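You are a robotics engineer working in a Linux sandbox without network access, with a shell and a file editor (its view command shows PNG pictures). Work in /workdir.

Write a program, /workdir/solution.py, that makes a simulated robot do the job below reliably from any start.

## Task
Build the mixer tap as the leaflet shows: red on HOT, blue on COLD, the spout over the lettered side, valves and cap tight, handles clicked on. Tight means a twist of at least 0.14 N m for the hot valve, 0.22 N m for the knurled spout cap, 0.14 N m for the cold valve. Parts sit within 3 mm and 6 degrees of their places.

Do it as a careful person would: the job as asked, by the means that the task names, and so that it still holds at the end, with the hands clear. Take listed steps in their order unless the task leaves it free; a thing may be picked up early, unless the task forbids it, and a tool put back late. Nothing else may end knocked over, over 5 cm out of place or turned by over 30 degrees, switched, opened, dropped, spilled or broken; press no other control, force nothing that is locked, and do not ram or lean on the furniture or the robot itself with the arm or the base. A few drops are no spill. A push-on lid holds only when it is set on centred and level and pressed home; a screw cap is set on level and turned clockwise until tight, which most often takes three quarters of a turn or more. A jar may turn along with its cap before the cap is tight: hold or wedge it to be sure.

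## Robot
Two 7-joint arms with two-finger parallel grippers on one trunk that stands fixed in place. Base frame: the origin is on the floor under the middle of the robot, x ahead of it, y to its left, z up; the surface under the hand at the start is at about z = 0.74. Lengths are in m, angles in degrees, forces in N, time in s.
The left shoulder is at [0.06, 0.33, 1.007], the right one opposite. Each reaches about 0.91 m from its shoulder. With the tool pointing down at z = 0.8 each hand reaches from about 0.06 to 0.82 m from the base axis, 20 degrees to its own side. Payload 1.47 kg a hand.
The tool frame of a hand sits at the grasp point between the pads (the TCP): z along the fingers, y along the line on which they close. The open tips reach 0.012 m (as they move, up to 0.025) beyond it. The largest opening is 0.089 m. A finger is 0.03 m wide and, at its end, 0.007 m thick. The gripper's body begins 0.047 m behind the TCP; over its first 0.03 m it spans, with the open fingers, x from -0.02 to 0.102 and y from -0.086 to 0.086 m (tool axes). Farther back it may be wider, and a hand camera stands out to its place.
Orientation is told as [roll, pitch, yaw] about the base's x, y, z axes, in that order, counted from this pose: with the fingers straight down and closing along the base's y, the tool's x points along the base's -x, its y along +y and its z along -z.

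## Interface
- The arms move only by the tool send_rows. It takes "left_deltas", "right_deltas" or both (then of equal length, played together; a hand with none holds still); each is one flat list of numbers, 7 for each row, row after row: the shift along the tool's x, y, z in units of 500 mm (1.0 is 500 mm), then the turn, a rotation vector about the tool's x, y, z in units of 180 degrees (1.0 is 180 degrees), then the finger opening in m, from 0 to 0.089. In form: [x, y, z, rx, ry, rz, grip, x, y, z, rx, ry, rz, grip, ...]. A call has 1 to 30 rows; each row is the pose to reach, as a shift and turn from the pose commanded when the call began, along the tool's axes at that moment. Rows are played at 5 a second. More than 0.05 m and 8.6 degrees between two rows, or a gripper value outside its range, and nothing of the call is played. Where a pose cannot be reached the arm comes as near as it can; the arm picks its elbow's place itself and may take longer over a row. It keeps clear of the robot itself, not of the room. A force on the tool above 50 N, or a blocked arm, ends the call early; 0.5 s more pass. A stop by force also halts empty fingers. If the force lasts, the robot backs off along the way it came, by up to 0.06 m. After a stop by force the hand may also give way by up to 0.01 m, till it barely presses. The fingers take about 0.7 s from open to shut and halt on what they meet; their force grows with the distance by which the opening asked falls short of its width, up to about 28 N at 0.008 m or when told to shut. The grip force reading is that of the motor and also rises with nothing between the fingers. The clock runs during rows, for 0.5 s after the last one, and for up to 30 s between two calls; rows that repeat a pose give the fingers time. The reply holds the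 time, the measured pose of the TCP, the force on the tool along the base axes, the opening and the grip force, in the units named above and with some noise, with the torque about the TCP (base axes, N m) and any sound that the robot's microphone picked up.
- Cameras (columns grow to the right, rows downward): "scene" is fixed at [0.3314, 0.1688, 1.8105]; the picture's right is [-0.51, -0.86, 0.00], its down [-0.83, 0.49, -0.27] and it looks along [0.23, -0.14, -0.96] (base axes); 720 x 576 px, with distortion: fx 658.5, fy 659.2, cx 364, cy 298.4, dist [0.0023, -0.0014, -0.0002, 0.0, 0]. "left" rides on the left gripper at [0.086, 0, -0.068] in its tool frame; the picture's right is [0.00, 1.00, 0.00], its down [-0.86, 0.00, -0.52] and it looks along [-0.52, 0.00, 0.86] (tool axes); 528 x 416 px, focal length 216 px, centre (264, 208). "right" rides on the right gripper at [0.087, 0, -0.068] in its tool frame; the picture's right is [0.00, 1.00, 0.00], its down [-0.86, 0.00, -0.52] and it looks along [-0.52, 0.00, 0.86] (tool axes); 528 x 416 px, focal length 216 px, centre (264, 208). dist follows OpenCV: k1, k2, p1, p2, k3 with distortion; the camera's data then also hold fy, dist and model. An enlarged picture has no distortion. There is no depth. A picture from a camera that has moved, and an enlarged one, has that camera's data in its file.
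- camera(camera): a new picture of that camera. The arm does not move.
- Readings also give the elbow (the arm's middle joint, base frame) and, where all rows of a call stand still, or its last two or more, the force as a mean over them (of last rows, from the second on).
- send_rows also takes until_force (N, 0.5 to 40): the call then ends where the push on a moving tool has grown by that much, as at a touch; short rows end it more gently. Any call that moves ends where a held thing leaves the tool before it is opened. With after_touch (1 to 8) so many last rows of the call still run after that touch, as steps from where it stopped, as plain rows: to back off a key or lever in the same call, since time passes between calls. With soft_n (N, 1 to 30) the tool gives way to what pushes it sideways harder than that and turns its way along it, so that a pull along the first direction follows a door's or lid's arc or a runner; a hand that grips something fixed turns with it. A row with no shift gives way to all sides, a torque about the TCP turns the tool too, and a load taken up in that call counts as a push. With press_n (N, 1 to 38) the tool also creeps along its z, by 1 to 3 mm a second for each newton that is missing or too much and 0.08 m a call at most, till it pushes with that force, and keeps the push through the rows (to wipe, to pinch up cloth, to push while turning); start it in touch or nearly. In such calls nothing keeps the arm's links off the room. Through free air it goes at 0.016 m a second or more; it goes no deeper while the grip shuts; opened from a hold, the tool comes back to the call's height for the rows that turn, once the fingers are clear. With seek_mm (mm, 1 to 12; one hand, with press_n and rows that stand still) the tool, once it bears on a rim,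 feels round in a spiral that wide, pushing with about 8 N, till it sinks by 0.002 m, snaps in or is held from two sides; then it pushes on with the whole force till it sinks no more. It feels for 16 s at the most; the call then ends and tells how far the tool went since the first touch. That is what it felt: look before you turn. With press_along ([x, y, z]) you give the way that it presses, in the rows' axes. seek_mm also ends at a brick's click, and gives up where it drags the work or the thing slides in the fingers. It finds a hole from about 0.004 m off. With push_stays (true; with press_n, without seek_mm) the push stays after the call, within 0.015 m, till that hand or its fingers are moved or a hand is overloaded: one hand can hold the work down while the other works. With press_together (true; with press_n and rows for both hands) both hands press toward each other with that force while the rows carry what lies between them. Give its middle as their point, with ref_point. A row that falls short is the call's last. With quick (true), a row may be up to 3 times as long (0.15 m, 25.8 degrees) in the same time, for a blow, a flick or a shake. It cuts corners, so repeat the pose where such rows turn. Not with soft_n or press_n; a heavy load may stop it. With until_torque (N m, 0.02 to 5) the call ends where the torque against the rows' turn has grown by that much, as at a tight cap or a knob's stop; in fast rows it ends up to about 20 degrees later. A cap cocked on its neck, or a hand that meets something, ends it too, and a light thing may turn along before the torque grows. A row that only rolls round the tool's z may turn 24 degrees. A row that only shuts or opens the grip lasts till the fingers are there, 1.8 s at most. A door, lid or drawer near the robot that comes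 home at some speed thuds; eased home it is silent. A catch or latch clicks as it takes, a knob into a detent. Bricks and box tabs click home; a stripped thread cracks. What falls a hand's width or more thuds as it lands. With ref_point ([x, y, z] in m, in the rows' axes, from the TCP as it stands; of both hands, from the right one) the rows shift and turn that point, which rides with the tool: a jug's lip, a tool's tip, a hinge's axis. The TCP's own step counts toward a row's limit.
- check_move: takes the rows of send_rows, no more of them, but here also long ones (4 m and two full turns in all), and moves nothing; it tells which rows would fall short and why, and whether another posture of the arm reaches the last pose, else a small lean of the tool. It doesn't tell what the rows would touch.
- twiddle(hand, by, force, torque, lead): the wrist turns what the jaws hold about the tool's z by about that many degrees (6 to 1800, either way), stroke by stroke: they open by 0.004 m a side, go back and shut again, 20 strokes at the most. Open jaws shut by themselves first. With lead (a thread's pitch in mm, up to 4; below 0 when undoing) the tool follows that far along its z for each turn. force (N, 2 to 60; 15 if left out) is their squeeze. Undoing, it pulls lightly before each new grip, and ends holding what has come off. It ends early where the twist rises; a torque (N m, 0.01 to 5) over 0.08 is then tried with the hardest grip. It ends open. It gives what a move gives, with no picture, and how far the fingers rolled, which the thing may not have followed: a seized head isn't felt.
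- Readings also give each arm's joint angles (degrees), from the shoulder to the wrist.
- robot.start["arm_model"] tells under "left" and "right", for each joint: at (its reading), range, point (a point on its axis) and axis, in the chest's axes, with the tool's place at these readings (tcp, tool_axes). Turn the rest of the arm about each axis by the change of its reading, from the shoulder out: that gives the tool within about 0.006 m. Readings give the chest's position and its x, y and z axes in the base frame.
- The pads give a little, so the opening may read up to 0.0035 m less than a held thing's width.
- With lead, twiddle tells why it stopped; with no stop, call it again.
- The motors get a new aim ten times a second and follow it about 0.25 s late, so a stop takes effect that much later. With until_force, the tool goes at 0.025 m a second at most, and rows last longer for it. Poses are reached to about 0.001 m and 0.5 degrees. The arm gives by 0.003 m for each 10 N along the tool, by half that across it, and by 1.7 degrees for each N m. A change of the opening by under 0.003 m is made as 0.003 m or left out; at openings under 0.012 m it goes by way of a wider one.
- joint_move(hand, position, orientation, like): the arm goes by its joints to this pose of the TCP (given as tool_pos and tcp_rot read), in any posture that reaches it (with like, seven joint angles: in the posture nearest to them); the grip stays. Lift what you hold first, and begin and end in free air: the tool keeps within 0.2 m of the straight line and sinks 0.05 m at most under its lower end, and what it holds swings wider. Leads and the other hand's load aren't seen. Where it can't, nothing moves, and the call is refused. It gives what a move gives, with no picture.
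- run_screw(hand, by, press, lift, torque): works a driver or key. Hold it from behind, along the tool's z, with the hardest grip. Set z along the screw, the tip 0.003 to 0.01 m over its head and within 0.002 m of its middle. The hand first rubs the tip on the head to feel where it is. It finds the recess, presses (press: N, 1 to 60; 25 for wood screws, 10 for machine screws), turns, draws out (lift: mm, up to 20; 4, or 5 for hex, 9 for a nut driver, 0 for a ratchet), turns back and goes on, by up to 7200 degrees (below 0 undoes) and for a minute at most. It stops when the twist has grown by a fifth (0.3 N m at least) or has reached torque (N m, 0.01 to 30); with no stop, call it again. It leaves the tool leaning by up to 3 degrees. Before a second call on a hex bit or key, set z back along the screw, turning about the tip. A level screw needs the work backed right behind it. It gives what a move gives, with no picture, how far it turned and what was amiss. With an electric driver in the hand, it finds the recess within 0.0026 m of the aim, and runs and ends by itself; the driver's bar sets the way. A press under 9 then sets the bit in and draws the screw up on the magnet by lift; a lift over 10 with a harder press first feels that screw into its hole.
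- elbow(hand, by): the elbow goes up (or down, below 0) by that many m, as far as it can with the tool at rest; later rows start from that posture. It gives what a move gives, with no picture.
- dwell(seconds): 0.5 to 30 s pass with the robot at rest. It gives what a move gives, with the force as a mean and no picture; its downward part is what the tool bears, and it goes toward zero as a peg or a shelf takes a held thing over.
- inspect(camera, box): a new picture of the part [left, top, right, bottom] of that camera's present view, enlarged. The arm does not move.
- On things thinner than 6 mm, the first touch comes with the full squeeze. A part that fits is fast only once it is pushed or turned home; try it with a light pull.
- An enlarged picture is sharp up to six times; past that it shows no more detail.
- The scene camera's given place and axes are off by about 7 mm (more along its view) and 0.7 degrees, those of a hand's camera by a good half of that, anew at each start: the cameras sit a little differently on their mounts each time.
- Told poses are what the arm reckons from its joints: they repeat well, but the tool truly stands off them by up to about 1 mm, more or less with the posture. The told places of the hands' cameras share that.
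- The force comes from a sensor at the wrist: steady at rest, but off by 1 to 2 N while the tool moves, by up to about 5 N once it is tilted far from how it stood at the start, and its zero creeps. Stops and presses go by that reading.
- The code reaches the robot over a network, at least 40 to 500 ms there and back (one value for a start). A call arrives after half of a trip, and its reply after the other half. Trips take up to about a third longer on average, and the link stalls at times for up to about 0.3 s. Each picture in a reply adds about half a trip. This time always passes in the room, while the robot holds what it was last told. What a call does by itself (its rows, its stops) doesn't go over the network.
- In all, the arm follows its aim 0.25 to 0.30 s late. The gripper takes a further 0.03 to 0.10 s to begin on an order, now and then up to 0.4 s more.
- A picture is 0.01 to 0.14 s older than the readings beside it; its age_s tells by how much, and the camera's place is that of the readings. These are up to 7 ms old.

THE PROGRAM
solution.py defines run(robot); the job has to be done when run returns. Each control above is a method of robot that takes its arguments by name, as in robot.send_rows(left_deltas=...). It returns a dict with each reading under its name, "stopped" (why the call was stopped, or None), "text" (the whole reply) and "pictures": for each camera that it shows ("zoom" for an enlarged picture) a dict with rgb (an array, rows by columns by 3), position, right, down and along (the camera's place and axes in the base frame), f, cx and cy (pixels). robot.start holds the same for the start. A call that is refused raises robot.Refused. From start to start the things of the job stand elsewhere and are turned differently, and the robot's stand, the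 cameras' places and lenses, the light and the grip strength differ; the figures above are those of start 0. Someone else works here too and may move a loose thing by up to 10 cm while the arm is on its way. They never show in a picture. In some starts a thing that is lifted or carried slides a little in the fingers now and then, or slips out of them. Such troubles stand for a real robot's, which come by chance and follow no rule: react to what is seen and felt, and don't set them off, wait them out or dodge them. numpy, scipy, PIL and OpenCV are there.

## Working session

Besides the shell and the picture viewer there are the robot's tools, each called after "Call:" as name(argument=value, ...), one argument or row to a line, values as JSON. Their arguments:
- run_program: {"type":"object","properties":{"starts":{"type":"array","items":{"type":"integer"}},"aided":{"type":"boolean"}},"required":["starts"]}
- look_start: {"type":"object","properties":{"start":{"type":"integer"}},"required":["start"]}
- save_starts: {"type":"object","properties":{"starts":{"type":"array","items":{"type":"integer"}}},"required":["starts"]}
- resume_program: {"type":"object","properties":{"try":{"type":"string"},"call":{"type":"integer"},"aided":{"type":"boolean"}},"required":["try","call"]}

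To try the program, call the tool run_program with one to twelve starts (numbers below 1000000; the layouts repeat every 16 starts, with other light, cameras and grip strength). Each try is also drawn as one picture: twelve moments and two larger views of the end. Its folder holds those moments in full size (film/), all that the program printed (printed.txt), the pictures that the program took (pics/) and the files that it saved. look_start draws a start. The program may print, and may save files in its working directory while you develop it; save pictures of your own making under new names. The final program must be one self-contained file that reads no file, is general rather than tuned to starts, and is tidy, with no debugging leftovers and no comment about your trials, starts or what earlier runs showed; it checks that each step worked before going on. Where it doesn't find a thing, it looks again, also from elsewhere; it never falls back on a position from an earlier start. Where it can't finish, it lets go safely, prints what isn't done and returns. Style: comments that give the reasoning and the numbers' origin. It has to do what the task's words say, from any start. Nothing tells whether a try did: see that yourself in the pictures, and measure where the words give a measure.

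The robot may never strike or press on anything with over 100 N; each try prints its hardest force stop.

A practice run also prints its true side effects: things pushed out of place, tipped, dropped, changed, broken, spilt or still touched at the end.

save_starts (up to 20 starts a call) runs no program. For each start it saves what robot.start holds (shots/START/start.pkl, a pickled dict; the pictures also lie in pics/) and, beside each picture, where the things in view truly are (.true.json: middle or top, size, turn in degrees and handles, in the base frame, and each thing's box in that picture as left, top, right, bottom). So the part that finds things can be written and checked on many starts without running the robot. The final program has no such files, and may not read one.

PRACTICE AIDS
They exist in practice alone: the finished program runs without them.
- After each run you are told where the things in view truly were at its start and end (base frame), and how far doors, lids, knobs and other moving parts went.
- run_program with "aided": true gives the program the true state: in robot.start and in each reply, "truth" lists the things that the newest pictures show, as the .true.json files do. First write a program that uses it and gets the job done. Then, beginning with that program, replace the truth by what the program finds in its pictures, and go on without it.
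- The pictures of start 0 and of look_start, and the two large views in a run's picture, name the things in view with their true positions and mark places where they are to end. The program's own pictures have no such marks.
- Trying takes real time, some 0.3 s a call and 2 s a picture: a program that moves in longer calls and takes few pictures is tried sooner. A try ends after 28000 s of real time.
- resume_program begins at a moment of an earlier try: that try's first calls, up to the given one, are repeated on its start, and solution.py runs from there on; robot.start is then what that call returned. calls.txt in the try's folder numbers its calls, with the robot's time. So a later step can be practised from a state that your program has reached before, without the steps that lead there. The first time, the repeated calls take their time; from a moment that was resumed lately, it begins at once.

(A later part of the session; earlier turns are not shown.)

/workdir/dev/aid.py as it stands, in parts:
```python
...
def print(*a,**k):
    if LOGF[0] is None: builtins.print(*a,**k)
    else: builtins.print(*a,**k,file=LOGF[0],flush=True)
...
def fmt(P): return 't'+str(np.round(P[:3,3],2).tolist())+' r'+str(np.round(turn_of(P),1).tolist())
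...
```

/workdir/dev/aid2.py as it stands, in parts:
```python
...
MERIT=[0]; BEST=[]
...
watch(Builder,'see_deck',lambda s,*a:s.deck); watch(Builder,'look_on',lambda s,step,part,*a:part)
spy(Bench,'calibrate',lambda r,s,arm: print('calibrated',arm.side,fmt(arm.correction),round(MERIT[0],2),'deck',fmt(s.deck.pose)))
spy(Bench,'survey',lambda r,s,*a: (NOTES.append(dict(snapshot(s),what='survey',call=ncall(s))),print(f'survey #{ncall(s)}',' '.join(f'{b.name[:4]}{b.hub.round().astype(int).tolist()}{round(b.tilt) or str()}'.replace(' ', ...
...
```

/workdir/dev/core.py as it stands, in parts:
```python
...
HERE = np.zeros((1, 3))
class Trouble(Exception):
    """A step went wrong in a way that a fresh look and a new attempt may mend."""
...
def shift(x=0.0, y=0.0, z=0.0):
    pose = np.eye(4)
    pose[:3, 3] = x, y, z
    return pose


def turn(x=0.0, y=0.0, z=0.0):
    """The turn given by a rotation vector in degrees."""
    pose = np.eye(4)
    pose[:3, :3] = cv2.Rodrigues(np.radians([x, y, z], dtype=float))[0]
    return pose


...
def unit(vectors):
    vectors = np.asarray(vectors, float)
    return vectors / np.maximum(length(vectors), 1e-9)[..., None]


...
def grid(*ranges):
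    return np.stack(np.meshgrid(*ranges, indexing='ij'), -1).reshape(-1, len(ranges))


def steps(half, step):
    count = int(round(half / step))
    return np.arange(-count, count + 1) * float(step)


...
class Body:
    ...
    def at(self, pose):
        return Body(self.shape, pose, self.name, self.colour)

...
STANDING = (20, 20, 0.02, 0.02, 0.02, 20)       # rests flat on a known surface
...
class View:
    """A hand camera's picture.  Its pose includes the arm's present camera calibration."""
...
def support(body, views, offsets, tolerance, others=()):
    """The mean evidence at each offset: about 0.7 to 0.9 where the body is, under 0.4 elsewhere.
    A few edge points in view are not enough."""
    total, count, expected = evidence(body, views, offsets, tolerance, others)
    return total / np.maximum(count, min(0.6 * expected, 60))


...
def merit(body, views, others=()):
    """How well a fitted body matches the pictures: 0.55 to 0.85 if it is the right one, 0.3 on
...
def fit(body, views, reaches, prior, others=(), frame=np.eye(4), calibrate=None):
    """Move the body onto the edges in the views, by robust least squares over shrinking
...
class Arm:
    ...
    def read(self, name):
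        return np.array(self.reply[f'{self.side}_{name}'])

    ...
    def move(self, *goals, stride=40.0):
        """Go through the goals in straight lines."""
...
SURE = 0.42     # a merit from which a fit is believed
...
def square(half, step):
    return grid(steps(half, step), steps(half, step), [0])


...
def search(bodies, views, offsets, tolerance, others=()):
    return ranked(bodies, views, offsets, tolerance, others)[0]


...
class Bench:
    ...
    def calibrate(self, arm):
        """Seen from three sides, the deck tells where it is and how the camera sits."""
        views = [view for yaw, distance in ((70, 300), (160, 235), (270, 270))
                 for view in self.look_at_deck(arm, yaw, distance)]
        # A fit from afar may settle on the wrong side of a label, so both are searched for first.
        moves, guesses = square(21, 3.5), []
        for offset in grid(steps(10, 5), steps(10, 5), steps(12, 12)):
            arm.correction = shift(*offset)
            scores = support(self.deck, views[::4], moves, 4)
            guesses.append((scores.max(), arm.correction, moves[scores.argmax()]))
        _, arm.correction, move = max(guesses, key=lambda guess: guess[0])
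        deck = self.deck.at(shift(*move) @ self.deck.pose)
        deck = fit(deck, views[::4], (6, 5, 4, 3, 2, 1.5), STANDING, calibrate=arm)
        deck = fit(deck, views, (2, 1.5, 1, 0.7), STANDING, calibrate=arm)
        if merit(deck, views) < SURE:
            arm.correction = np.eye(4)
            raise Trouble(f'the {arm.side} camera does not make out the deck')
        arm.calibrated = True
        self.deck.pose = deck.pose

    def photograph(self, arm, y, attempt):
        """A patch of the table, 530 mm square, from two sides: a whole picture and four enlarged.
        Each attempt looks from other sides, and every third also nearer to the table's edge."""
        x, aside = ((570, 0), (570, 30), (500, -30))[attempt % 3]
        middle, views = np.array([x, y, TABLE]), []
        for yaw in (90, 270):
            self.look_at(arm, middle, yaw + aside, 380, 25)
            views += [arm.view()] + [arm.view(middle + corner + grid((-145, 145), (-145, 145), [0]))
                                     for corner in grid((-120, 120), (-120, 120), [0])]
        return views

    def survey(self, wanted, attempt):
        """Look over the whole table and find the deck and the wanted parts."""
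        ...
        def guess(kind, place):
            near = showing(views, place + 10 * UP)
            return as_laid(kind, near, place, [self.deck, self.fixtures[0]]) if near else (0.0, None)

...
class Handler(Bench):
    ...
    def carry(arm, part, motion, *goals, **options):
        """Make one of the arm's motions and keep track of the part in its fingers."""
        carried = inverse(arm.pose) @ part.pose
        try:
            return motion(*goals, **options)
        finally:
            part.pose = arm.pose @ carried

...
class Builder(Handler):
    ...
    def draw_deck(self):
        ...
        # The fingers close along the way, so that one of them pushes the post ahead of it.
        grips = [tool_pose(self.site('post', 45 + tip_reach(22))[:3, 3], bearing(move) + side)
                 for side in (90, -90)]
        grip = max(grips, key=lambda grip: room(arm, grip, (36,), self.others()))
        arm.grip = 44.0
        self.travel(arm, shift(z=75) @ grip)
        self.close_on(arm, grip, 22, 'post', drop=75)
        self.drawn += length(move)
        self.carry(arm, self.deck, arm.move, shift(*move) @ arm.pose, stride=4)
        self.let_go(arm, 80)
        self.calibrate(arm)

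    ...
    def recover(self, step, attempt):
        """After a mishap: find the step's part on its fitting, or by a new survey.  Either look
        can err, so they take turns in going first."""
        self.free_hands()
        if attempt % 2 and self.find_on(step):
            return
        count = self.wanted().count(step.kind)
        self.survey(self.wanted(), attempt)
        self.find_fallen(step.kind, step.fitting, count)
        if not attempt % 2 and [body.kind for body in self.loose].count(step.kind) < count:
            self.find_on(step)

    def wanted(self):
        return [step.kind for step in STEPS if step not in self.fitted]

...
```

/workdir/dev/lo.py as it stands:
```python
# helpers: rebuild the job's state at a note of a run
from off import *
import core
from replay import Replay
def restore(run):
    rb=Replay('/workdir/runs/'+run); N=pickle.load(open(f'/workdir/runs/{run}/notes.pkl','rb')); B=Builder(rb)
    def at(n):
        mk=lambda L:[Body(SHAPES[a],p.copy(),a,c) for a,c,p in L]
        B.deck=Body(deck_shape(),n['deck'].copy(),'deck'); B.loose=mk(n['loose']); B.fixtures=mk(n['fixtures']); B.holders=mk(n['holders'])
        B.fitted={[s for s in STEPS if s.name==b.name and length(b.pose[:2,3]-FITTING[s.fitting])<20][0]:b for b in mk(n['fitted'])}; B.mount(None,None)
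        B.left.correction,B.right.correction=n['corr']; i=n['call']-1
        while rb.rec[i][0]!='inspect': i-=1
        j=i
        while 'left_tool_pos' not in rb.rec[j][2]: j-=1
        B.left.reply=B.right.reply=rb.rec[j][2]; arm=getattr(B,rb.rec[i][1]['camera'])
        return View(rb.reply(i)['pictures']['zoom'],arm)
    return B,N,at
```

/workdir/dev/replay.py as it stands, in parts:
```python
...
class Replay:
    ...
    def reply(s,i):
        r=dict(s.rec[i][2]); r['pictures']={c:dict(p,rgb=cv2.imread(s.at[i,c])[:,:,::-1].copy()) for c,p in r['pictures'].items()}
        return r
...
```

Call:
run_program(
  starts=[88,89,90,91,92,93,94,95],
)

```text
start 88: the program ran to its end; ended at 995 s after 468 calls; force stops 0; side effects: none; picture: runs/021_start88/film.png
truly, at the start (base frame, m): marble tap deck middle [0.553, 0.088, 0.794], turned 17.0 degrees; chrome base ring middle [0.53, 0.322, 0.75], turned -90.0 degrees; chrome shroud middle [0.516, 0.51, 0.762], turned 0.0 degrees; chrome base ring middle [0.53, -0.122, 0.75], turned -90.0 degrees; chrome shroud middle [0.53, -0.292, 0.762], turned -90.0 degrees; white glide ring middle [0.625, 0.412, 0.748], turned -90.0 degrees; swan neck spout middle [0.65, -0.267, 0.779], turned 0.0 degrees; hot valve middle [0.525, 0.45, 0.757], turned -47.0 degrees; hot cross handle middle [0.625, 0.322, 0.758], turned -90.0 degrees; cold valve middle [0.426, -0.145, 0.753], turned -174.0 degrees; cold cross handle middle [0.625, -0.122, 0.758], turned -90.0 degrees; knurled spout cap middle [0.625, 0.497, 0.755], turned -90.0 degrees; second tap tray middle [0.605, -0.212, 0.753], turned -90.0 degrees
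truly, at the end (base frame, m): marble tap deck middle [0.553, 0.088, 0.794], turned 17.0 degrees; chrome base ring middle [0.466, 0.076, 0.779], turned -119.0 degrees; chrome shroud middle [0.465, 0.075, 0.803], turned -58.0 degrees; chrome base ring middle [0.634, 0.128, 0.779], turned -58.0 degrees; chrome shroud middle [0.634, 0.128, 0.803], turned -27.0 degrees; white glide ring middle [0.549, 0.102, 0.785], turned -151.0 degrees; swan neck spout middle [0.565, 0.05, 0.825], turned 17.0 degrees; hot valve middle [0.465, 0.076, 0.81], turned -8.0 degrees; hot cross handle middle [0.465, 0.076, 0.838], turned -164.0 degrees; cold valve middle [0.633, 0.128, 0.81], turned 174.0 degrees; cold cross handle middle [0.633, 0.128, 0.838], turned -73.0 degrees; knurled spout cap middle [0.549, 0.102, 0.846], turned -144.0 degrees; first tap tray middle [0.605, 0.412, 0.747], turned -90.0 degrees; second tap tray middle [0.605, -0.212, 0.753], turned -90.0 degrees
11 fitted

start 89: the program ran to its end; ended at 1091 s after 556 calls; force stops 0; side effects: none; picture: runs/021_start89/film.png
truly, at the start (base frame, m): marble tap deck middle [0.581, 0.195, 0.794], turned -38.0 degrees; chrome base ring middle [0.566, 0.433, 0.75], turned -96.0 degrees; chrome shroud middle [0.552, 0.645, 0.762], turned 63.0 degrees; chrome base ring middle [0.57, -0.027, 0.75], turned -91.0 degrees; chrome shroud middle [0.569, -0.197, 0.762], turned -91.0 degrees; white glide ring middle [0.67, 0.513, 0.748], turned -96.0 degrees; swan neck spout middle [0.689, -0.173, 0.779], turned -1.0 degrees; hot valve middle [0.487, 0.452, 0.753], turned -9.0 degrees; hot cross handle middle [0.661, 0.423, 0.758], turned -96.0 degrees; cold valve middle [0.496, -0.052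, 0.756], turned 80.0 degrees; cold cross handle middle [0.665, -0.028, 0.758], turned -91.0 degrees; knurled spout cap middle [0.678, 0.597, 0.755], turned -96.0 degrees; second tap tray middle [0.645, -0.117, 0.753], turned -91.0 degrees
truly, at the end (base frame, m): marble tap deck middle [0.581, 0.195, 0.794], turned -38.0 degrees; chrome base ring middle [0.521, 0.261, 0.779], turned -122.0 degrees; chrome shroud middle [0.521, 0.261, 0.803], turned 25.0 degrees; chrome base ring middle [0.659, 0.152, 0.779], turned -69.0 degrees; chrome shroud middle [0.659, 0.152, 0.803], turned -54.0 degrees; white glide ring middle [0.59, 0.206, 0.785], turned -120.0 degrees; swan neck spout middle [0.555, 0.164, 0.825], turned -40.0 degrees; hot valve middle [0.52, 0.261, 0.81], turned -17.0 degrees; hot cross handle middle [0.52, 0.261, 0.838], turned -129.0 degrees; cold valve middle [0.659, 0.152, 0.81], turned 43.0 degrees; cold cross handle middle [0.659, 0.152, 0.838], turned -37.0 degrees; knurled spout cap middle [0.59, 0.206, 0.846], turned -145.0 degrees; first tap tray middle [0.65, 0.515, 0.747], turned -96.0 degrees
11 fitted

start 90: the program ran to its end; ended at 1169 s after 514 calls; force stops 0; side effects: none; picture: runs/021_start90/film.png
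truly, at the start (base frame, m): marble tap deck middle [0.635, 0.104, 0.794], turned 8.0 degrees; chrome base ring middle [0.518, 0.312, 0.75], turned -101.0 degrees; chrome shroud middle [0.533, 0.527, 0.762], turned 1.0 degrees; chrome base ring middle [0.58, -0.122, 0.75], turned -90.0 degrees; chrome shroud middle [0.58, -0.292, 0.762], turned -90.0 degrees; white glide ring middle [0.628, 0.383, 0.748], turned -101.0 degrees; swan neck spout middle [0.7, -0.267, 0.779], turned 0.0 degrees; hot valve middle [0.515, 0.423, 0.757], turned 136.0 degrees; hot cross handle middle [0.611, 0.294, 0.758], turned -101.0 degrees; cold valve middle [0.447, -0.165, 0.753], turned -14.0 degrees; cold cross handle middle [0.675, -0.122, 0.758], turned -90.0 degrees; knurled spout cap middle [0.644, 0.466, 0.755], turned -101.0 degrees; second tap tray middle [0.655, -0.212, 0.753], turned -90.0 degrees
truly, at the end (base frame, m): marble tap deck middle [0.635, 0.104, 0.794], turned 8.0 degrees; chrome base ring middle [0.546, 0.106, 0.779], turned -122.0 degrees; chrome shroud middle [0.545, 0.106, 0.803], turned -51.0 degrees; chrome base ring middle [0.721, 0.131, 0.779], turned -69.0 degrees; chrome shroud middle [0.719, 0.131, 0.803], turned -21.0 degrees; white glide ring middle [0.633, 0.119, 0.785], turned -109.0 degrees; swan neck spout middle [0.639, 0.064, 0.825], turned 6.0 degrees; hot valve middle [0.546, 0.106, 0.81], turned 165.0 degrees; hot cross handle middle [0.546, 0.106, 0.838], turned -82.0 degrees; cold valve middle [0.72, 0.131, 0.81], turned -166.0 degrees; cold cross handle middle [0.72, 0.131, 0.838], turned -82.0 degrees; knurled spout cap middle [0.633, 0.118, 0.846], turned -141.0 degrees; first tap tray middle [0.608, 0.387, 0.747], turned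 -101.0 degrees; second tap tray middle [0.655, -0.212, 0.753], turned -90.0 degrees
11 fitted

start 91: the program ran to its end; ended at 854 s after 438 calls; force stops 0; side effects: none; picture: runs/021_start91/film.png
truly, at the start (base frame, m): marble tap deck middle [0.656, 0.234, 0.794], turned -158.0 degrees; chrome base ring middle [0.58, 0.422, 0.75], turned -90.0 degrees; chrome shroud middle [0.364, 0.474, 0.758], turned -113.0 degrees; chrome base ring middle [0.58, -0.022, 0.75], turned -90.0 degrees; chrome shroud middle [0.58, -0.192, 0.762], turned -90.0 degrees; white glide ring middle [0.675, 0.512, 0.748], turned -90.0 degrees; swan neck spout middle [0.7, -0.167, 0.779], turned 0.0 degrees; hot valve middle [0.552, 0.597, 0.757], turned 50.0 degrees; hot cross handle middle [0.675, 0.422, 0.758], turned -90.0 degrees; cold valve middle [0.451, -0.05, 0.753], turned 174.0 degrees; cold cross handle middle [0.675, -0.022, 0.758], turned -90.0 degrees; knurled spout cap middle [0.675, 0.597, 0.755], turned -90.0 degrees; second tap tray middle [0.655, -0.112, 0.753], turned -90.0 degrees
truly, at the end (base frame, m): marble tap deck middle [0.656, 0.234, 0.794], turned -158.0 degrees; chrome base ring middle [0.744, 0.254, 0.779], turned -112.0 degrees; chrome shroud middle [0.743, 0.254, 0.803], turned -151.0 degrees; chrome base ring middle [0.581, 0.187, 0.779], turned -67.0 degrees; chrome shroud middle [0.58, 0.188, 0.803], turned -53.0 degrees; white glide ring middle [0.661, 0.221, 0.785], turned -115.0 degrees; swan neck spout middle [0.642, 0.272, 0.825], turned -160.0 degrees; hot valve middle [0.743, 0.254, 0.81], turned 14.0 degrees; hot cross handle middle [0.743, 0.254, 0.838], turned -68.0 degrees; cold valve middle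 [0.58, 0.188, 0.81], turned 43.0 degrees; cold cross handle middle [0.58, 0.188, 0.838], turned -68.0 degrees; knurled spout cap middle [0.662, 0.221, 0.846], turned -138.0 degrees; first tap tray middle [0.655, 0.512, 0.747], turned -90.0 degrees
11 fitted

start 92: the program ran to its end; ended at 993 s after 453 calls; force stops 0; side effects: none; picture: runs/021_start92/film.png
truly, at the start (base frame, m): marble tap deck middle [0.609, 0.167, 0.794], turned -175.0 degrees; chrome base ring middle [0.524, 0.369, 0.75], turned -89.0 degrees; chrome shroud middle [0.435, 0.557, 0.758], turned 4.0 degrees; chrome base ring middle [0.53, -0.072, 0.75], turned -90.0 degrees; chrome shroud middle [0.53, -0.242, 0.762], turned -90.0 degrees; white glide ring middle [0.618, 0.46, 0.748], turned -89.0 degrees; swan neck spout middle [0.65, -0.217, 0.779], turned 0.0 degrees; hot valve middle [0.499, 0.547, 0.757], turned -176.0 degrees; hot cross handle middle [0.619, 0.37, 0.758], turned -89.0 degrees; cold valve middle [0.406, -0.152, 0.753], turned 22.0 degrees; cold cross handle middle [0.625, -0.072, 0.758], turned -90.0 degrees; knurled spout cap middle [0.616, 0.545, 0.755], turned -89.0 degrees; second tap tray middle [0.605, -0.162, 0.753], turned -90.0 degrees; first tap tray middle [0.598, 0.46, 0.747], turned -89.0 degrees
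truly, at the end (base frame, m): marble tap deck middle [0.609, 0.167, 0.794], turned -175.0 degrees; chrome base ring middle [0.698, 0.161, 0.779], turned -113.0 degrees; chrome shroud middle [0.698, 0.161, 0.803], turned -50.0 degrees; chrome base ring middle [0.522, 0.144, 0.779], turned -69.0 degrees; chrome shroud middle [0.522, 0.144, 0.803], turned -40.0 degrees; white glide ring middle [0.609, 0.153, 0.785], turned -114.0 degrees; swan neck spout middle [0.605, 0.207, 0.825], turned -176.0 degrees; hot valve middle [0.697, 0.161, 0.81], turned 161.0 degrees; hot cross handle middle [0.697, 0.161, 0.838], turned -85.0 degrees; cold valve middle [0.522, 0.145, 0.81], turned 41.0 degrees; cold cross handle middle [0.522, 0.145, 0.838], turned -85.0 degrees; knurled spout cap middle [0.61, 0.153, 0.846], turned -139.0 degrees; first tap tray middle [0.597, 0.46, 0.747], turned -89.0 degrees; second tap tray middle [0.605, -0.162, 0.753], turned -90.0 degrees
11 fitted

start 93: the program ran to its end; ended at 1322 s after 580 calls; force stops 0; side effects: none; picture: runs/021_start93/film.png
truly, at the start (base frame, m): marble tap deck middle [0.594, 0.152, 0.794], turned -95.0 degrees; chrome base ring middle [0.53, 0.372, 0.75], turned -90.0 degrees; chrome shroud middle [0.395, 0.392, 0.758], turned 170.0 degrees; chrome base ring middle [0.53, -0.072, 0.75], turned -90.0 degrees; chrome shroud middle [0.53, -0.242, 0.762], turned -90.0 degrees; white glide ring middle [0.625, 0.462, 0.748], turned -90.0 degrees; swan neck spout middle [0.65, -0.217, 0.779], turned 0.0 degrees; hot valve middle [0.49, 0.557, 0.757], turned 167.0 degrees; hot cross handle middle [0.625, 0.372, 0.758], turned -90.0 degrees; cold valve middle [0.454, -0.182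, 0.756], turned 69.0 degrees; cold cross handle middle [0.625, -0.072, 0.758], turned -90.0 degrees; knurled spout cap middle [0.625, 0.547, 0.755], turned -90.0 degrees; second tap tray middle [0.605, -0.162, 0.753], turned -90.0 degrees
truly, at the end (base frame, m): marble tap deck middle [0.594, 0.152, 0.794], turned -95.0 degrees; chrome base ring middle [0.615, 0.238, 0.779], turned -112.0 degrees; chrome shroud middle [0.616, 0.238, 0.803], turned 151.0 degrees; chrome base ring middle [0.601, 0.062, 0.779], turned -80.0 degrees; chrome shroud middle [0.601, 0.062, 0.803], turned -31.0 degrees; white glide ring middle [0.607, 0.15, 0.785], turned -111.0 degrees; swan neck spout middle [0.554, 0.155, 0.825], turned -96.0 degrees; hot valve middle [0.615, 0.238, 0.81], turned 75.0 degrees; hot cross handle middle [0.615, 0.238, 0.838], turned -94.0 degrees; cold valve middle [0.601, 0.063, 0.81], turned 60.0 degrees; cold cross handle middle [0.601, 0.063, 0.838], turned -95.0 degrees; knurled spout cap middle [0.608, 0.151, 0.846], turned -135.0 degrees; first tap tray middle [0.605, 0.462, 0.747], turned -90.0 degrees; second tap tray middle [0.605, -0.162, 0.753], turned -90.0 degrees
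11 fitted

start 94: the program ran to its end; ended at 1879 s after 737 calls; force stops 0; side effects: none; picture: runs/021_start94/film.png
truly, at the start (base frame, m): marble tap deck middle [0.655, 0.056, 0.794], turned -165.0 degrees; chrome base ring middle [0.597, 0.279, 0.75], turned -82.0 degrees; chrome shroud middle [0.485, 0.449, 0.758], turned 78.0 degrees; chrome base ring middle [0.63, -0.172, 0.75], turned -90.0 degrees; chrome shroud middle [0.63, -0.342, 0.762], turned -90.0 degrees; white glide ring middle [0.678, 0.382, 0.748], turned -82.0 degrees; swan neck spout middle [0.75, -0.317, 0.779], turned 0.0 degrees; hot valve middle [0.575, 0.451, 0.757], turned 142.0 degrees; hot cross handle middle [0.691, 0.293, 0.758], turned -82.0 degrees; cold valve middle [0.473, -0.198, 0.753], turned 165.0 degrees; cold cross handle middle [0.725, -0.172, 0.758], turned -90.0 degrees; knurled spout cap middle [0.666, 0.466, 0.755], turned -82.0 degrees
truly, at the end (base frame, m): marble tap deck middle [0.622, 0.071, 0.794], turned -169.0 degrees; chrome base ring middle [0.712, 0.074, 0.779], turned -19.0 degrees; chrome shroud middle [0.485, 0.449, 0.758], turned 78.0 degrees; chrome base ring middle [0.41, 0.052, 0.746], turned -59.0 degrees; chrome shroud middle [0.63, -0.342, 0.762], turned -90.0 degrees; white glide ring middle [0.678, 0.382, 0.748], turned -82.0 degrees; swan neck spout middle [0.75, -0.317, 0.779], turned 0.0 degrees; hot valve middle [0.575, 0.451, 0.757], turned 142.0 degrees; hot cross handle middle [0.691, 0.293, 0.758], turned -82.0 degrees; cold valve middle [0.473, -0.198, 0.753], turned 165.0 degrees; cold cross handle middle [0.725, -0.172, 0.758], turned -90.0 degrees; knurled spout cap middle [0.666,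 0.466, 0.755], turned -82.0 degrees; first tap tray middle [0.658, 0.379, 0.747], turned -82.0 degrees; second tap tray middle [0.705, -0.262, 0.753], turned -90.0 degrees
0 fitted

start 95: the program ran to its end; ended at 1112 s after 532 calls; force stops 0; side effects: none; picture: runs/021_start95/film.png
truly, at the start (base frame, m): marble tap deck middle [0.577, 0.058, 0.794], turned 4.0 degrees; chrome base ring middle [0.53, 0.272, 0.75], turned -90.0 degrees; chrome shroud middle [0.339, 0.294, 0.758], turned 137.0 degrees; chrome base ring middle [0.53, -0.172, 0.75], turned -90.0 degrees; chrome shroud middle [0.53, -0.342, 0.762], turned -90.0 degrees; white glide ring middle [0.625, 0.362, 0.748], turned -90.0 degrees; swan neck spout middle [0.65, -0.317, 0.779], turned 0.0 degrees; hot valve middle [0.424, 0.302, 0.753], turned -22.0 degrees; hot cross handle middle [0.625, 0.272, 0.758], turned -90.0 degrees; cold valve middle [0.504, -0.243, 0.757], turned -48.0 degrees; cold cross handle middle [0.625, -0.172, 0.758], turned -90.0 degrees; knurled spout cap middle [0.625, 0.447, 0.755], turned -90.0 degrees; second tap tray middle [0.605, -0.262, 0.753], turned -90.0 degrees
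truly, at the end (base frame, m): marble tap deck middle [0.577, 0.058, 0.794], turned 4.0 degrees; chrome base ring middle [0.489, 0.066, 0.779], turned -115.0 degrees; chrome shroud middle [0.489, 0.067, 0.803], turned 111.0 degrees; chrome base ring middle [0.664, 0.079, 0.779], turned -70.0 degrees; chrome shroud middle [0.665, 0.078, 0.803], turned -11.0 degrees; white glide ring middle [0.577, 0.073, 0.785], turned -117.0 degrees; swan neck spout middle [0.579, 0.018, 0.825], turned 2.0 degrees; hot valve middle [0.488, 0.066, 0.81], turned -51.0 degrees; hot cross handle middle [0.488, 0.066, 0.838], turned -86.0 degrees; cold valve middle [0.664, 0.078, 0.81], turned -36.0 degrees; cold cross handle middle [0.664, 0.078, 0.838], turned 5.0 degrees; knurled spout cap middle [0.576, 0.072, 0.846], turned -141.0 degrees; first tap tray middle [0.605, 0.363, 0.747], turned -90.0 degrees; second tap tray middle [0.605, -0.262, 0.753], turned -90.0 degrees; teal t-shirt middle [0.863, -0.36, 0.772], its own corners (two of the hem, then the upper outer ends) [[0.784, -0.365, 0.741], [0.856, -0.356, 0.741], [0.912, -0.459, 0.741], [0.808, -0.283, 0.741]], the middle of its top edge [0.947, -0.383, 0.745], 21% lying open
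11 fitted
```

```bash
cd /workdir; grep -E "^DROP|^examine|^FAILED|^shoved|^(red|blue|base|shr|gl|sp|cap|Look|Draw|Not).*\.$" runs/021_start{88,89,90,91,92,93,95}/log.txt | cut -c15-150; echo; grep -vE "^survey" runs/021_start94/log.txt | cut -c1-190 | head -60
```

```text
89/log.txt:red valve on HOT: the left arm stopped in row 16 (left hand): the held thing left the tool; the commanded pose is now the mea
89/log.txt:examine #168 valve [394.0, -87.0, 755.0] True [393.0, -87.0, 753.0] 89 [0.78, 0.78, 0.78] 28s
89/log.txt:cap on the post: the cap is not where it was.
89/log.txt:examine #499 cap [620.0, 605.0, 755.0] True [620.0, 610.0, 755.0] 0 [0.78, 0.78, 0.78] 7s
90/log.txt:cap on the post: the cap is not where it was.
90/log.txt:examine #451 cap [545.0, 463.0, 756.0] True [545.0, 463.0, 755.0] 0 [0.74, 0.75, 0.75] 8s
93/log.txt:base ring on HOT: the base ring is not where it was.
93/log.txt:examine #126 base ring [565.0, 415.0, 750.0] True [565.0, 416.0, 750.0] 0 [0.71, 0.71, 0.71] 19s
93/log.txt:examine #134 base ring [533.0, -73.0, 750.0] True [532.0, -72.0, 749.0] 0 [0.76, 0.76, 0.76] 18s
93/log.txt:blue valve on COLD: the fingers met something beside the valve.
93/log.txt:examine #308 valve [409.0, 51.0, 754.0] True [405.0, 51.0, 753.0] 90 [0.72, 0.72, 0.72] 25s
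95/log.txt:red valve on HOT: the valve is not where it was.
95/log.txt:examine #150 valve [413.0, 367.0, 754.0] True [412.0, 369.0, 753.0] 90 [0.72, 0.72, 0.72] 28s

calibrated right t[-0.02, 0.07, -2.71] r[-0.7, 0.0, -0.5] 0.79 deck t[655.16, 56.89, 740.01] r[0.0, 0.0, -165.0]
calibrated left t[3.0, 1.25, 2.52] r[-0.1, 0.3, -0.1] 0.76 deck t[654.82, 57.78, 740.01] r[0.0, 0.0, -164.8]
==== base ring on HOT #74 t=108.5
#76 {'until_force': 5.0} t=146.1 p=[658.9, 43.5, 809.8] r=[0.1, -0.3, -114.5] F=[0.2, -0.1, -0.1] T=[0.01, 0.02, -0.01] w=43.7 gf=0.0 
#77 grip 0 t=147.7 p=[658.5, 43.7, 810.0] r=[0.0, -0.3, -114.4] F=[-1.8, 0.5, 1.1] T=[0.2, 0.39, 0.01] w=22.0 gf=27.7 
calibrated left t[0.46, -0.76, 7.88] r[-0.8, 1.0, -0.7] 0.5 deck t[622.78, 72.19, 739.57] r[0.7, -0.1, -166.8]
plan left base ring None 0 0.58 (52, 66.0, False, [-0.0, -0.0], [712.0, 78.0])
   sight #97 base ring t[-0.43, -0.26, -0.0] r[-0.0, -0.0, -0.0] 0.55  
#98 {'until_force': 5.0} t=184.8 p=[596.7, 279.1, 768.3] r=[-0.2, 0.0, -158.9] F=[0.2, 0.0, 0.1] T=[-0.01, 0.03, 0.01] w=66.1 gf=0.1 
#99 grip 0 t=186.7 p=[596.7, 279.5, 768.3] r=[-0.3, 0.0, -158.9] F=[0.1, -0.2, 0.0] T=[0.02, 0.03, 0.0] w=51.1 gf=28.3 
   in_hand #102 base ring t[-1.52, 0.28, -4.02] r[-0.4, 0.9, 0.0] 0.7  
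   see_deck #102 deck t[-1.12, 0.22, -0.01] r[-0.0, 0.0, 0.0] 0.37  
   in_hand #104 base ring t[-0.25, -0.36, -0.36] r[-0.1, -0.0, -0.1] 0.71  
   see_deck #104 deck t[0.14, -0.03, -0.0] r[-0.0, 0.0, 0.0] 0.41  
#105 {'until_force': 5.0} t=195.7 p=[713.3, 76.9, 821.3] r=[-0.3, 1.8, -175.7] F=[0.5, -0.3, -0.6] T=[0.01, 0.07, 0.0] w=51.1 gf=28.3 stopped in row 8 (left hand): the force on the tool chan
#106 {'press_n': 9} t=199.3 p=[713.8, 75.0, 817.2] r=[0.1, 1.9, -175.8] F=[-4.3, -0.6, 8.3] T=[-0.01, 0.22, -0.01] w=51.1 gf=28.0 
   in_hand #108 base ring t[0.25, -0.18, 0.19] r[-6.1, 11.7, 4.0] 0.69  
   in_hand #110 base ring t[0.21, 0.25, -0.41] r[-0.0, 0.1, -0.3] 0.71  
   see_deck #110 deck t[-0.61, 0.51, -0.01] r[-0.0, 0.0, 0.1] 0.46  
   in_hand #112 base ring t[-0.22, -0.21, 0.83] r[0.1, -0.2, -0.3] 0.71  
   see_deck #112 deck t[0.5, -0.0, 0.0] r[0.0, -0.0, -0.0] 0.51  
#113 {'until_force': 5.0} t=207.8 p=[708.3, 75.2, 818.9] r=[-2.2, 14.5, -179.3] F=[0.5, -0.2, -0.7] T=[0.03, 0.08, 0.0] w=51.1 gf=27.8 stopped in row 8 (left hand): the force on the tool cha
#114 {'press_n': 9} t=211.4 p=[709.7, 73.6, 816.5] r=[-2.0, 14.4, -179.4] F=[-5.6, -0.3, 6.7] T=[0.04, 0.18, -0.01] w=51.1 gf=27.7 
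   in_hand #116 base ring t[-0.04, 0.08, 0.06] r[-3.0, 9.6, 0.1] 0.64  
   in_hand #118 base ring t[-0.17, 0.3, -0.63] r[-0.6, 0.4, 0.8] 0.69  
   see_deck #118 deck t[-0.28, -0.33, -0.0] r[-0.0, 0.0, 0.1] 0.49  
base ring on HOT: the base ring does not go on.
#122 {'until_force': 3} t=223.3 p=[596.6, 279.0, 777.1] r=[-0.4, 0.0, -159.0] F=[-0.2, -0.3, 0.2] T=[0.04, 0.0, 0.01] w=51.1 gf=27.5 stopped in row 7 (left hand): the force on the tool chang
   see_deck #126 deck t[0.35, 1.71, -0.0] r[-0.0, -0.0, 0.0] 0.53  
   look_on #126 base ring t[0.0, -0.0, 0.0] r[0.0, 0.0, 0.0] 0.18 FAIL 
find_on False
examine #174 base ring [631.0, -172.0, 750.0] True [631.0, -172.0, 750.0] 0 [0.8, 0.8, 0.8] 16s
examine #182 base ring [592.0, 275.0, 750.0] True [593.0, 277.0, 751.0] 2 [0.63, 0.63, 0.63] 17s
plan left base ring None 0 0.67 (52, 66.0, False, [1.0, -2.0], [711.0, 76.0])
   sight #184 base ring t[-1.87, 2.01, -5.0] r[-0.6, -2.4, 0.0] 0.83  
#185 {'until_force': 5.0} t=386.7 p=[593.2, 274.7, 765.7] r=[0.4, 2.4, -70.5] F=[-0.2, -0.1, -0.1] T=[0.04, -0.02, 0.0] w=65.5 gf=0.1 
#186 grip 0 t=388.3 p=[593.6, 274.5, 767.0] r=[0.5, 2.1, -70.6] F=[-2.1, 0.0, 4.3] T=[-0.1, 0.12, -0.05] w=51.1 gf=27.9 
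   in_hand #189 base ring t[1.3, 0.14, -1.21] r[1.8, 1.3, -0.4] 0.69  
   see_deck #189 deck t[-0.89, 2.15, -0.0] r[0.0, 0.0, -0.0] 0.4  
#190 {'until_force': 5.0} t=398.0 p=[710.1, 74.3, 818.9] r=[0.4, 3.4, 162.2] F=[-0.5, -0.1, -0.7] T=[0.03, -0.05, 0.0] w=51.1 gf=28.0 stopped in row 8 (left hand): the force on the tool chan
#191 {'press_n': 9} t=401.4 p=[711.0, 74.1, 816.6] r=[0.3, 3.4, 162.2] F=[-5.4, 2.0, 7.6] T=[0.13, 0.13, 0.02] w=50.8 gf=27.9 
   in_hand #193 base ring t[0.03, -0.58, 1.06] r[6.1, 6.6, 0.4] 0.7  
   in_hand #195 base ring t[-0.4, 0.32, -0.37] r[0.5, 0.1, -0.4] 0.71  
   see_deck #195 deck t[-1.41, 0.35, -0.0] r[0.0, 0.0, 0.1] 0.57  
   in_hand #197 base ring t[0.52, 0.16, 0.15] r[-0.1, 0.1, 0.3] 0.68  
   see_deck #197 deck t[-0.14, 0.09, -0.0] r[-0.0, 0.0, 0.1] 0.55  
#198 {'until_force': 5.0} t=409.9 p=[708.2, 74.9, 818.2] r=[0.1, 13.3, 162.1] F=[-0.6, -0.3, -1.3] T=[0.05, -0.08, 0.01] w=50.8 gf=27.7 stopped in row 7 (left hand): the force on the tool ch
#199 {'press_n': 9} t=413.6 p=[708.7, 74.9, 815.3] r=[0.1, 13.1, 162.1] F=[-7.6, 2.5, 6.4] T=[0.15, 0.1, 0.04] w=50.8 gf=27.8 
   in_hand #201 base ring t[0.35, -0.49, 0.41] r[7.0, 7.6, 0.6] 0.65  
   in_hand #203 base ring t[-0.23, 0.37, -0.25] r[0.2, 0.7, 0.6] 0.72  
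   see_deck #203 deck t[0.06, -0.15, -0.0] r[0.0, 0.0, 0.1] 0.56  
#204 {'until_force': 5.0} t=420.3 p=[704.6, 76.3, 816.2] r=[0.0, 24.2, 160.8] F=[-1.2, -0.5, -1.5] T=[0.09, -0.14, 0.06] w=50.8 gf=27.6 stopped in row 7 (left hand): the force on the tool ch
#205 {'press_n': 9} t=423.9 p=[705.0, 76.1, 815.7] r=[0.0, 24.0, 160.8] F=[-7.9, 2.4, 5.6] T=[0.13, 0.03, 0.03] w=50.8 gf=28.0 
   in_hand #207 base ring t[0.06, -0.14, 0.21] r[1.1, 1.1, -0.0] 0.67  
   in_hand #209 base ring t[-0.06, -0.02, -0.09] r[0.9, 0.8, -0.1] 0.72  
   see_deck #209 deck t[0.0, 0.16, -0.0] r[0.0, 0.0, 0.1] 0.62  
#210 {'until_force': 5.0} t=430.4 p=[702.7, 77.6, 814.5] r=[-0.5, 27.1, 160.6] F=[-1.4, -0.5, -1.4] T=[0.08, -0.11, 0.04] w=50.8 gf=27.9 stopped in row 7 (left hand): the force on the tool c
#211 {'press_n': 9} t=433.9 p=[703.1, 77.2, 814.4] r=[-0.4, 26.9, 160.5] F=[-8.6, 1.9, 4.8] T=[0.11, 0.07, 0.01] w=50.8 gf=27.7 
   in_hand #213 base ring t[0.33, -0.16, 0.4] r[-0.5, 0.0, 0.7] 0.68  
base ring on HOT: the base ring does not go on.
```

```bash
cd /workdir; grep -h "^calibrated" runs/0{16,17,18,19,20,21}*/log.txt | sed -E 's/.*\] (0\.[0-9]+) deck.*/\1/' | sort -n | uniq -c | tr -s ' \n' ' '; echo; for r in runs/0{16,17,18,19,20,21}*; do [ -f $r/log.txt ] && [ $(grep -c "^calibrated left" $r/log.txt) -gt 1 ] && echo $r && grep "^calibrated left" $r/log.txt | cut -c12-; done; cat dev/t9.py
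```

```text
 1 0.5 1 0.61 1 0.67 2 0.69 5 0.72 5 0.73 17 0.74 6 0.75 8 0.76 11 0.77 16 0.78 18 0.79 9 0.8 3 0.81 1 0.82 
runs/016_start14
left t[-0.13, -2.04, -0.65] r[-0.0, -0.1, -0.5] 0.77 deck t[654.17, 56.3, 740.01] r[0.1, -0.0, -164.8]
left t[-0.22, -1.51, -0.17] r[0.2, -0.1, -0.7] 0.75 deck t[621.6, 70.98, 739.44] r[0.5, -0.3, -168.6]
runs/018_start52
left t[-1.4, -1.79, -2.59] r[-0.4, 0.1, -0.6] 0.74 deck t[689.41, 168.37, 739.98] r[-0.0, -0.0, 150.9]
left t[-3.0, 0.48, -1.78] r[0.1, 0.5, -1.4] 0.69 deck t[654.09, 176.29, 739.31] r[-0.8, 0.1, 150.5]
runs/018_start62
left t[2.28, -0.1, 2.57] r[0.4, 0.3, 0.1] 0.76 deck t[654.23, 55.95, 740.0] r[0.1, 0.0, -164.9]
left t[2.02, -0.08, 3.06] r[0.5, 0.4, -0.4] 0.72 deck t[622.32, 70.28, 739.52] r[0.6, -0.5, -168.9]
runs/019_start68
left t[-1.21, -1.41, 3.19] r[-0.5, -0.5, 0.7] 0.75 deck t[688.77, 168.06, 740.01] r[-0.1, 0.1, 150.4]
left t[-1.56, -1.65, 3.64] r[-0.6, -0.4, 0.5] 0.73 deck t[652.34, 175.02, 739.43] r[-0.4, -0.4, 148.6]
runs/020_start84
left t[-2.9, 0.52, 7.74] r[0.2, -0.2, 0.1] 0.77 deck t[687.86, 169.34, 740.01] r[-0.0, 0.0, 151.1]
left t[-2.38, -0.22, 8.37] r[0.1, -0.3, 0.2] 0.77 deck t[650.62, 176.98, 739.19] r[-0.1, 0.1, 149.0]
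runs/021_start94
left t[3.0, 1.25, 2.52] r[-0.1, 0.3, -0.1] 0.76 deck t[654.82, 57.78, 740.01] r[0.0, 0.0, -164.8]
left t[0.46, -0.76, 7.88] r[-0.8, 1.0, -0.7] 0.5 deck t[622.78, 72.19, 739.57] r[0.7, -0.1, -166.8]
# t9.py RUN... : calibration again from the recorded views, with a disturbed first guess
from lo import *
rng=np.random.default_rng(0)
for run in sys.argv[1:]:
    rb=Replay('/workdir/runs/'+run); B=Builder(rb); A={'left':B.left,'right':B.right}
    V=[]; last=rb.start
    for i,(nm,k,r) in enumerate(rb.rec):
        if 'left_tool_pos' in r: last=r
        if nm=='inspect' and len(V)<54: A[k['camera']].reply=last; V.append(View(rb.reply(i)['pictures']['zoom'],A[k['camera']]))
    deck=find_deck(V[:30],SHAPES['deck']); deck=fit(deck,showing(V[:30],deck.middle),(6,4,3,2),STANDING); out=run[-7:]
    for arm,W in ((B.right,V[30:42]),(B.left,V[42:54])):
        if W[0].arm is not arm: continue
        for d in (0,1):
            a=rng.uniform(0,360); B.deck=deck.at(shift(*apply(turn(z=a),(10*d,0,0)))@deck.pose@turn(z=2*d*rng.choice([-1,1]))); q=iter(W); B.look_at_deck=lambda *a:[next(q) for _ in range(4)]; t=time.time()
            try: B.calibrate(arm); out+=f' | {merit(B.deck,W):.2f} {arm.correction[:3,3].round().astype(int).tolist()}{length(turn_of(arm.correction)):.1f} d{length(B.deck.middle-deck.middle):.0f}'.replace(', ',',')
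            except Trouble: out+=' | FAIL'
    print(out,f'{time.time()-t:.0f}s',flush=True)
```

```bash
cd /workdir/dev; python3 - <<'EOF'
p='src/f_bench.py'; s=open(p).read()
old=s[s.index("        # A fit from afar may settle on the wrong side of a label"):s.index("    def photograph")]
new='''        # A fit from afar may settle on the wrong side of a label, so there are several: one from
        # the camera as it is known so far, and three from a coarse search over its offset.
        known, wide, moves, guesses, fits = arm.correction, views[::4], square(21, 3.5), [], []
        rough = search([self.deck.at(self.deck.pose @ turn(z=yaw)) for yaw in steps(12, 2)], wide, moves, 4)
        for offset in grid(steps(10, 5), steps(10, 5), steps(12, 12)):
            arm.correction = shift(*offset)
            scores = support(rough, wide, moves, 4)
            guesses.append((scores.max(), arm.correction, moves[scores.argmax()]))
        for _, arm.correction, move in [(0, known, HERE[0]), *sorted(guesses, key=lambda guess: -guess[0])[:3]]:
            deck = fit(rough.at(shift(*move) @ rough.pose), wide, (6, 5, 4, 3, 2, 1.5), STANDING, calibrate=arm)
            deck = fit(deck, views, (2, 1.5, 1, 0.7), STANDING, calibrate=arm)
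            fits.append((merit(deck, views), arm.correction, deck.pose))
        score, correction, pose = max(fits, key=lambda guess: guess[0])
        if score < SURE:
            arm.correction = known
            raise Trouble(f'the {arm.side} camera does not make out the deck')
        arm.correction, arm.calibrated, self.deck.pose = correction, True, pose

'''
s=s.replace(old,new)
open(p,'w').write(s)
p='src/h_steps.py'; s=open(p).read()
s=s.replace('''        self.carry(arm, self.deck, arm.move, shift(*move) @ arm.pose, stride=4)
''','''        arm.move(shift(*move) @ arm.pose, stride=4)
        self.deck.pose = shift(*move) @ self.deck.pose
''')
s=s.replace('''        count = self.wanted().count(step.kind)
        self.survey(''','''        count = self.wanted().count(step.kind)
        if attempt % 4 == 0:        # so many mishaps may come from the cameras' calibration
            self.left.calibrated = self.right.calibrated = False
        self.survey(''')
open(p,'w').write(s)
p='aid2.py'; s=open(p).read()
s=s.replace("fmt(arm.correction),round(MERIT[0],2),'deck'","fmt(arm.correction),max(BEST[-4:]),'deck',BEST[-4:]")
open(p,'w').write(s)
EOF
cd ..; python3 dev/build.py; cd dev; cat > t20.py <<'EOF'
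# re-calibration after the draw, from the recorded views
from lo import *
import core
for run in sys.argv[1:]:
    rb=Replay('/workdir/runs/'+run); B,N,at=restore(run); at(N[0]); V=[]; last=rb.start
    for i,(nm,k,r) in enumerate(rb.rec):
        if 'left_tool_pos' in r: last=r
        if nm=='inspect' and i>=N[0]['call'] and len(V)<12: B.left.reply=last; V.append(View(rb.reply(i)['pictures']['zoom'],B.left))
    M=[]; m=merit; core.merit=lambda *a:(M.append(round(float(m(*a)),2)),M[-1])[1]
    old=B.left.correction; B.deck.pose=shift(*(unit((B.left.shoulder-B.deck.middle)*(1,1,0))*42))@B.deck.pose; q=iter(V); B.look_at_deck=lambda *a:[next(q) for _ in range(4)]; t=time.time()
    B.calibrate(B.left); print(run,M,fmt(old),fmt(B.left.correction),fmt(B.deck.pose),f'{time.time()-t:.0f}s'); core.merit=m
EOF
python3 t20.py 021_start94 020_start84 018_start52 018_start62 > /tmp/a.txt & python3 t9.py 019_start71 021_start94 021_start93 020_start80 021_start88 021_start90 > /tmp/b.txt; wait; cat /tmp/a.txt /tmp/b.txt;  awk '/==== blue valve/,/find_on/' ../runs/021_start93/log.txt | cut -c1-200
```

```text
021_start94 [0.76, 0.76, 0.76, 0.76] t[3.   1.25 2.52] r[-0.08  0.32 -0.15] t[2.53 0.94 2.76] r[-0.13  0.4  -0.24] t[622.62  72.44 740.01] r[-1.0000e-02  3.0000e-02 -1.6886e+02] 9s
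020_start84 [0.78, 0.78, 0.78, 0.78] t[-2.9   0.52  7.74] r[ 0.2  -0.21  0.08] t[-2.43  0.01  7.63] r[ 0.09 -0.29  0.19] t[650.58 177.06 740.01] r[0.0000e+00 2.0000e-02 1.4902e+02] 8s
018_start52 [0.74, 0.74, 0.74, 0.74] t[-1.4  -1.79 -2.59] r[-0.38  0.1  -0.6 ] t[-3.63 -0.56 -2.55] r[-0.18  0.57 -1.34] t[653.79 176.53 739.98] r[-3.0000e-02  0.0000e+00  1.5043e+02] 8s
018_start62 [0.76, 0.76, 0.76, 0.76] t[ 2.28 -0.1   2.57] r[0.44 0.34 0.06] t[ 1.64 -0.31  2.5 ] r[ 0.41  0.46 -0.16] t[622.05  70.61 740.  ] r[ 4.0000e-02 -0.0000e+00 -1.6901e+02] 8s
start71 | 0.79 [1,4,2]0.8 d12 | 0.79 [1,4,2]0.8 d12 8s
start94 | 0.79 [0,0,-3]0.8 d5 | 0.79 [0,0,-3]0.8 d5 | 0.76 [3,1,3]0.4 d6 | 0.76 [3,1,3]0.4 d6 7s
start93 | 0.74 [2,1,-5]0.6 d1 | 0.74 [2,1,-5]0.6 d1 | 0.79 [-5,-2,6]1.0 d2 | 0.79 [-5,-2,6]1.0 d2 7s
start80 | 0.74 [0,7,-2]0.4 d6 | 0.74 [0,7,-2]0.4 d6 | 0.74 [-4,2,-3]0.4 d6 | 0.74 [-4,2,-3]0.4 d6 6s
start88 | 0.76 [-2,-4,-1]0.6 d4 | 0.76 [-2,-4,-1]0.6 d4 | 0.79 [1,1,-5]0.8 d6 | 0.79 [1,1,-5]0.8 d6 6s
start90 | 0.79 [2,3,1]0.5 d0 | 0.79 [2,3,1]0.5 d0 | 0.72 [-2,-1,-7]0.6 d1 | 0.72 [-2,-1,-7]0.6 d1 6s
==== blue valve on COLD #240 t=536.1
plan left valve blue 0 0.0 
plan right valve blue 0 0.0 
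plan left valve blue 0 0.22 (np.float64(56.0), np.float64(70.0), True, [10.0, -16.0], [347.0, -116.0])
plan right valve blue 0 0.24 (np.float64(56.0), np.float64(70.0), True, [-18.0, -4.0], [393.0, 28.0])
   sight #244 valve t[-1.17, 0.29, -0.13] r[2.5, -0.6, 0.4] 0.67  
#245 {'until_force': 5.0} t=551.4 p=[454.6, -176.9, 775.3] r=[10.3, -13.8, -118.1] F=[0.6, -0.4, 0.3] T=[0.07, 0.09, -0.03] w=69.7 gf=0.1 
#246 grip 0 t=553.4 p=[454.3, -176.8, 775.6] r=[10.3, -13.8, -118.1] F=[0.7, -0.4, 0.3] T=[0.06, 0.1, -0.03] w=56.4 gf=28.3 
   in_hand #249 valve t[-1.34, -1.46, 1.43] r[-0.2, -1.5, -1.9] 0.73  
#250 {'until_force': 3} t=561.1 p=[409.7, 47.4, 775.8] r=[-1.3, 2.0, -37.6] F=[0.8, -0.3, 0.1] T=[0.05, 0.08, -0.01] w=56.4 gf=27.4 stopped in row 6 (right hand): the force on the tool changed
plan left valve blue 0 0.46 (30, 44.0, False, [-37.0, 43.0], [370.0, -100.0])
plan right valve blue 0 0.58 (26, 40.0, False, [-31.0, 9.0], [450.0, 150.0])
   sight #254 valve t[4.72, 1.73, -0.52] r[-1.0, 1.2, -16.8] 0.8  
#255 {'until_force': 5.0} t=573.5 p=[397.0, 63.0, 777.7] r=[34.4, -26.1, -143.7] F=[1.0, -0.4, 1.1] T=[0.06, 0.11, -0.08] w=40.0 gf=0.0 stopped in row 15 (right hand): the force on the tool change
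blue valve on COLD: the fingers met something beside the valve.
   see_deck #261 deck t[-0.22, -1.79, -0.0] r[0.0, -0.0, -0.0] 0.81  
   look_on #261 valve t[0.0, 0.0, -0.0] r[0.0, 0.0, 0.0] 0.18 FAIL 
find_on False
```

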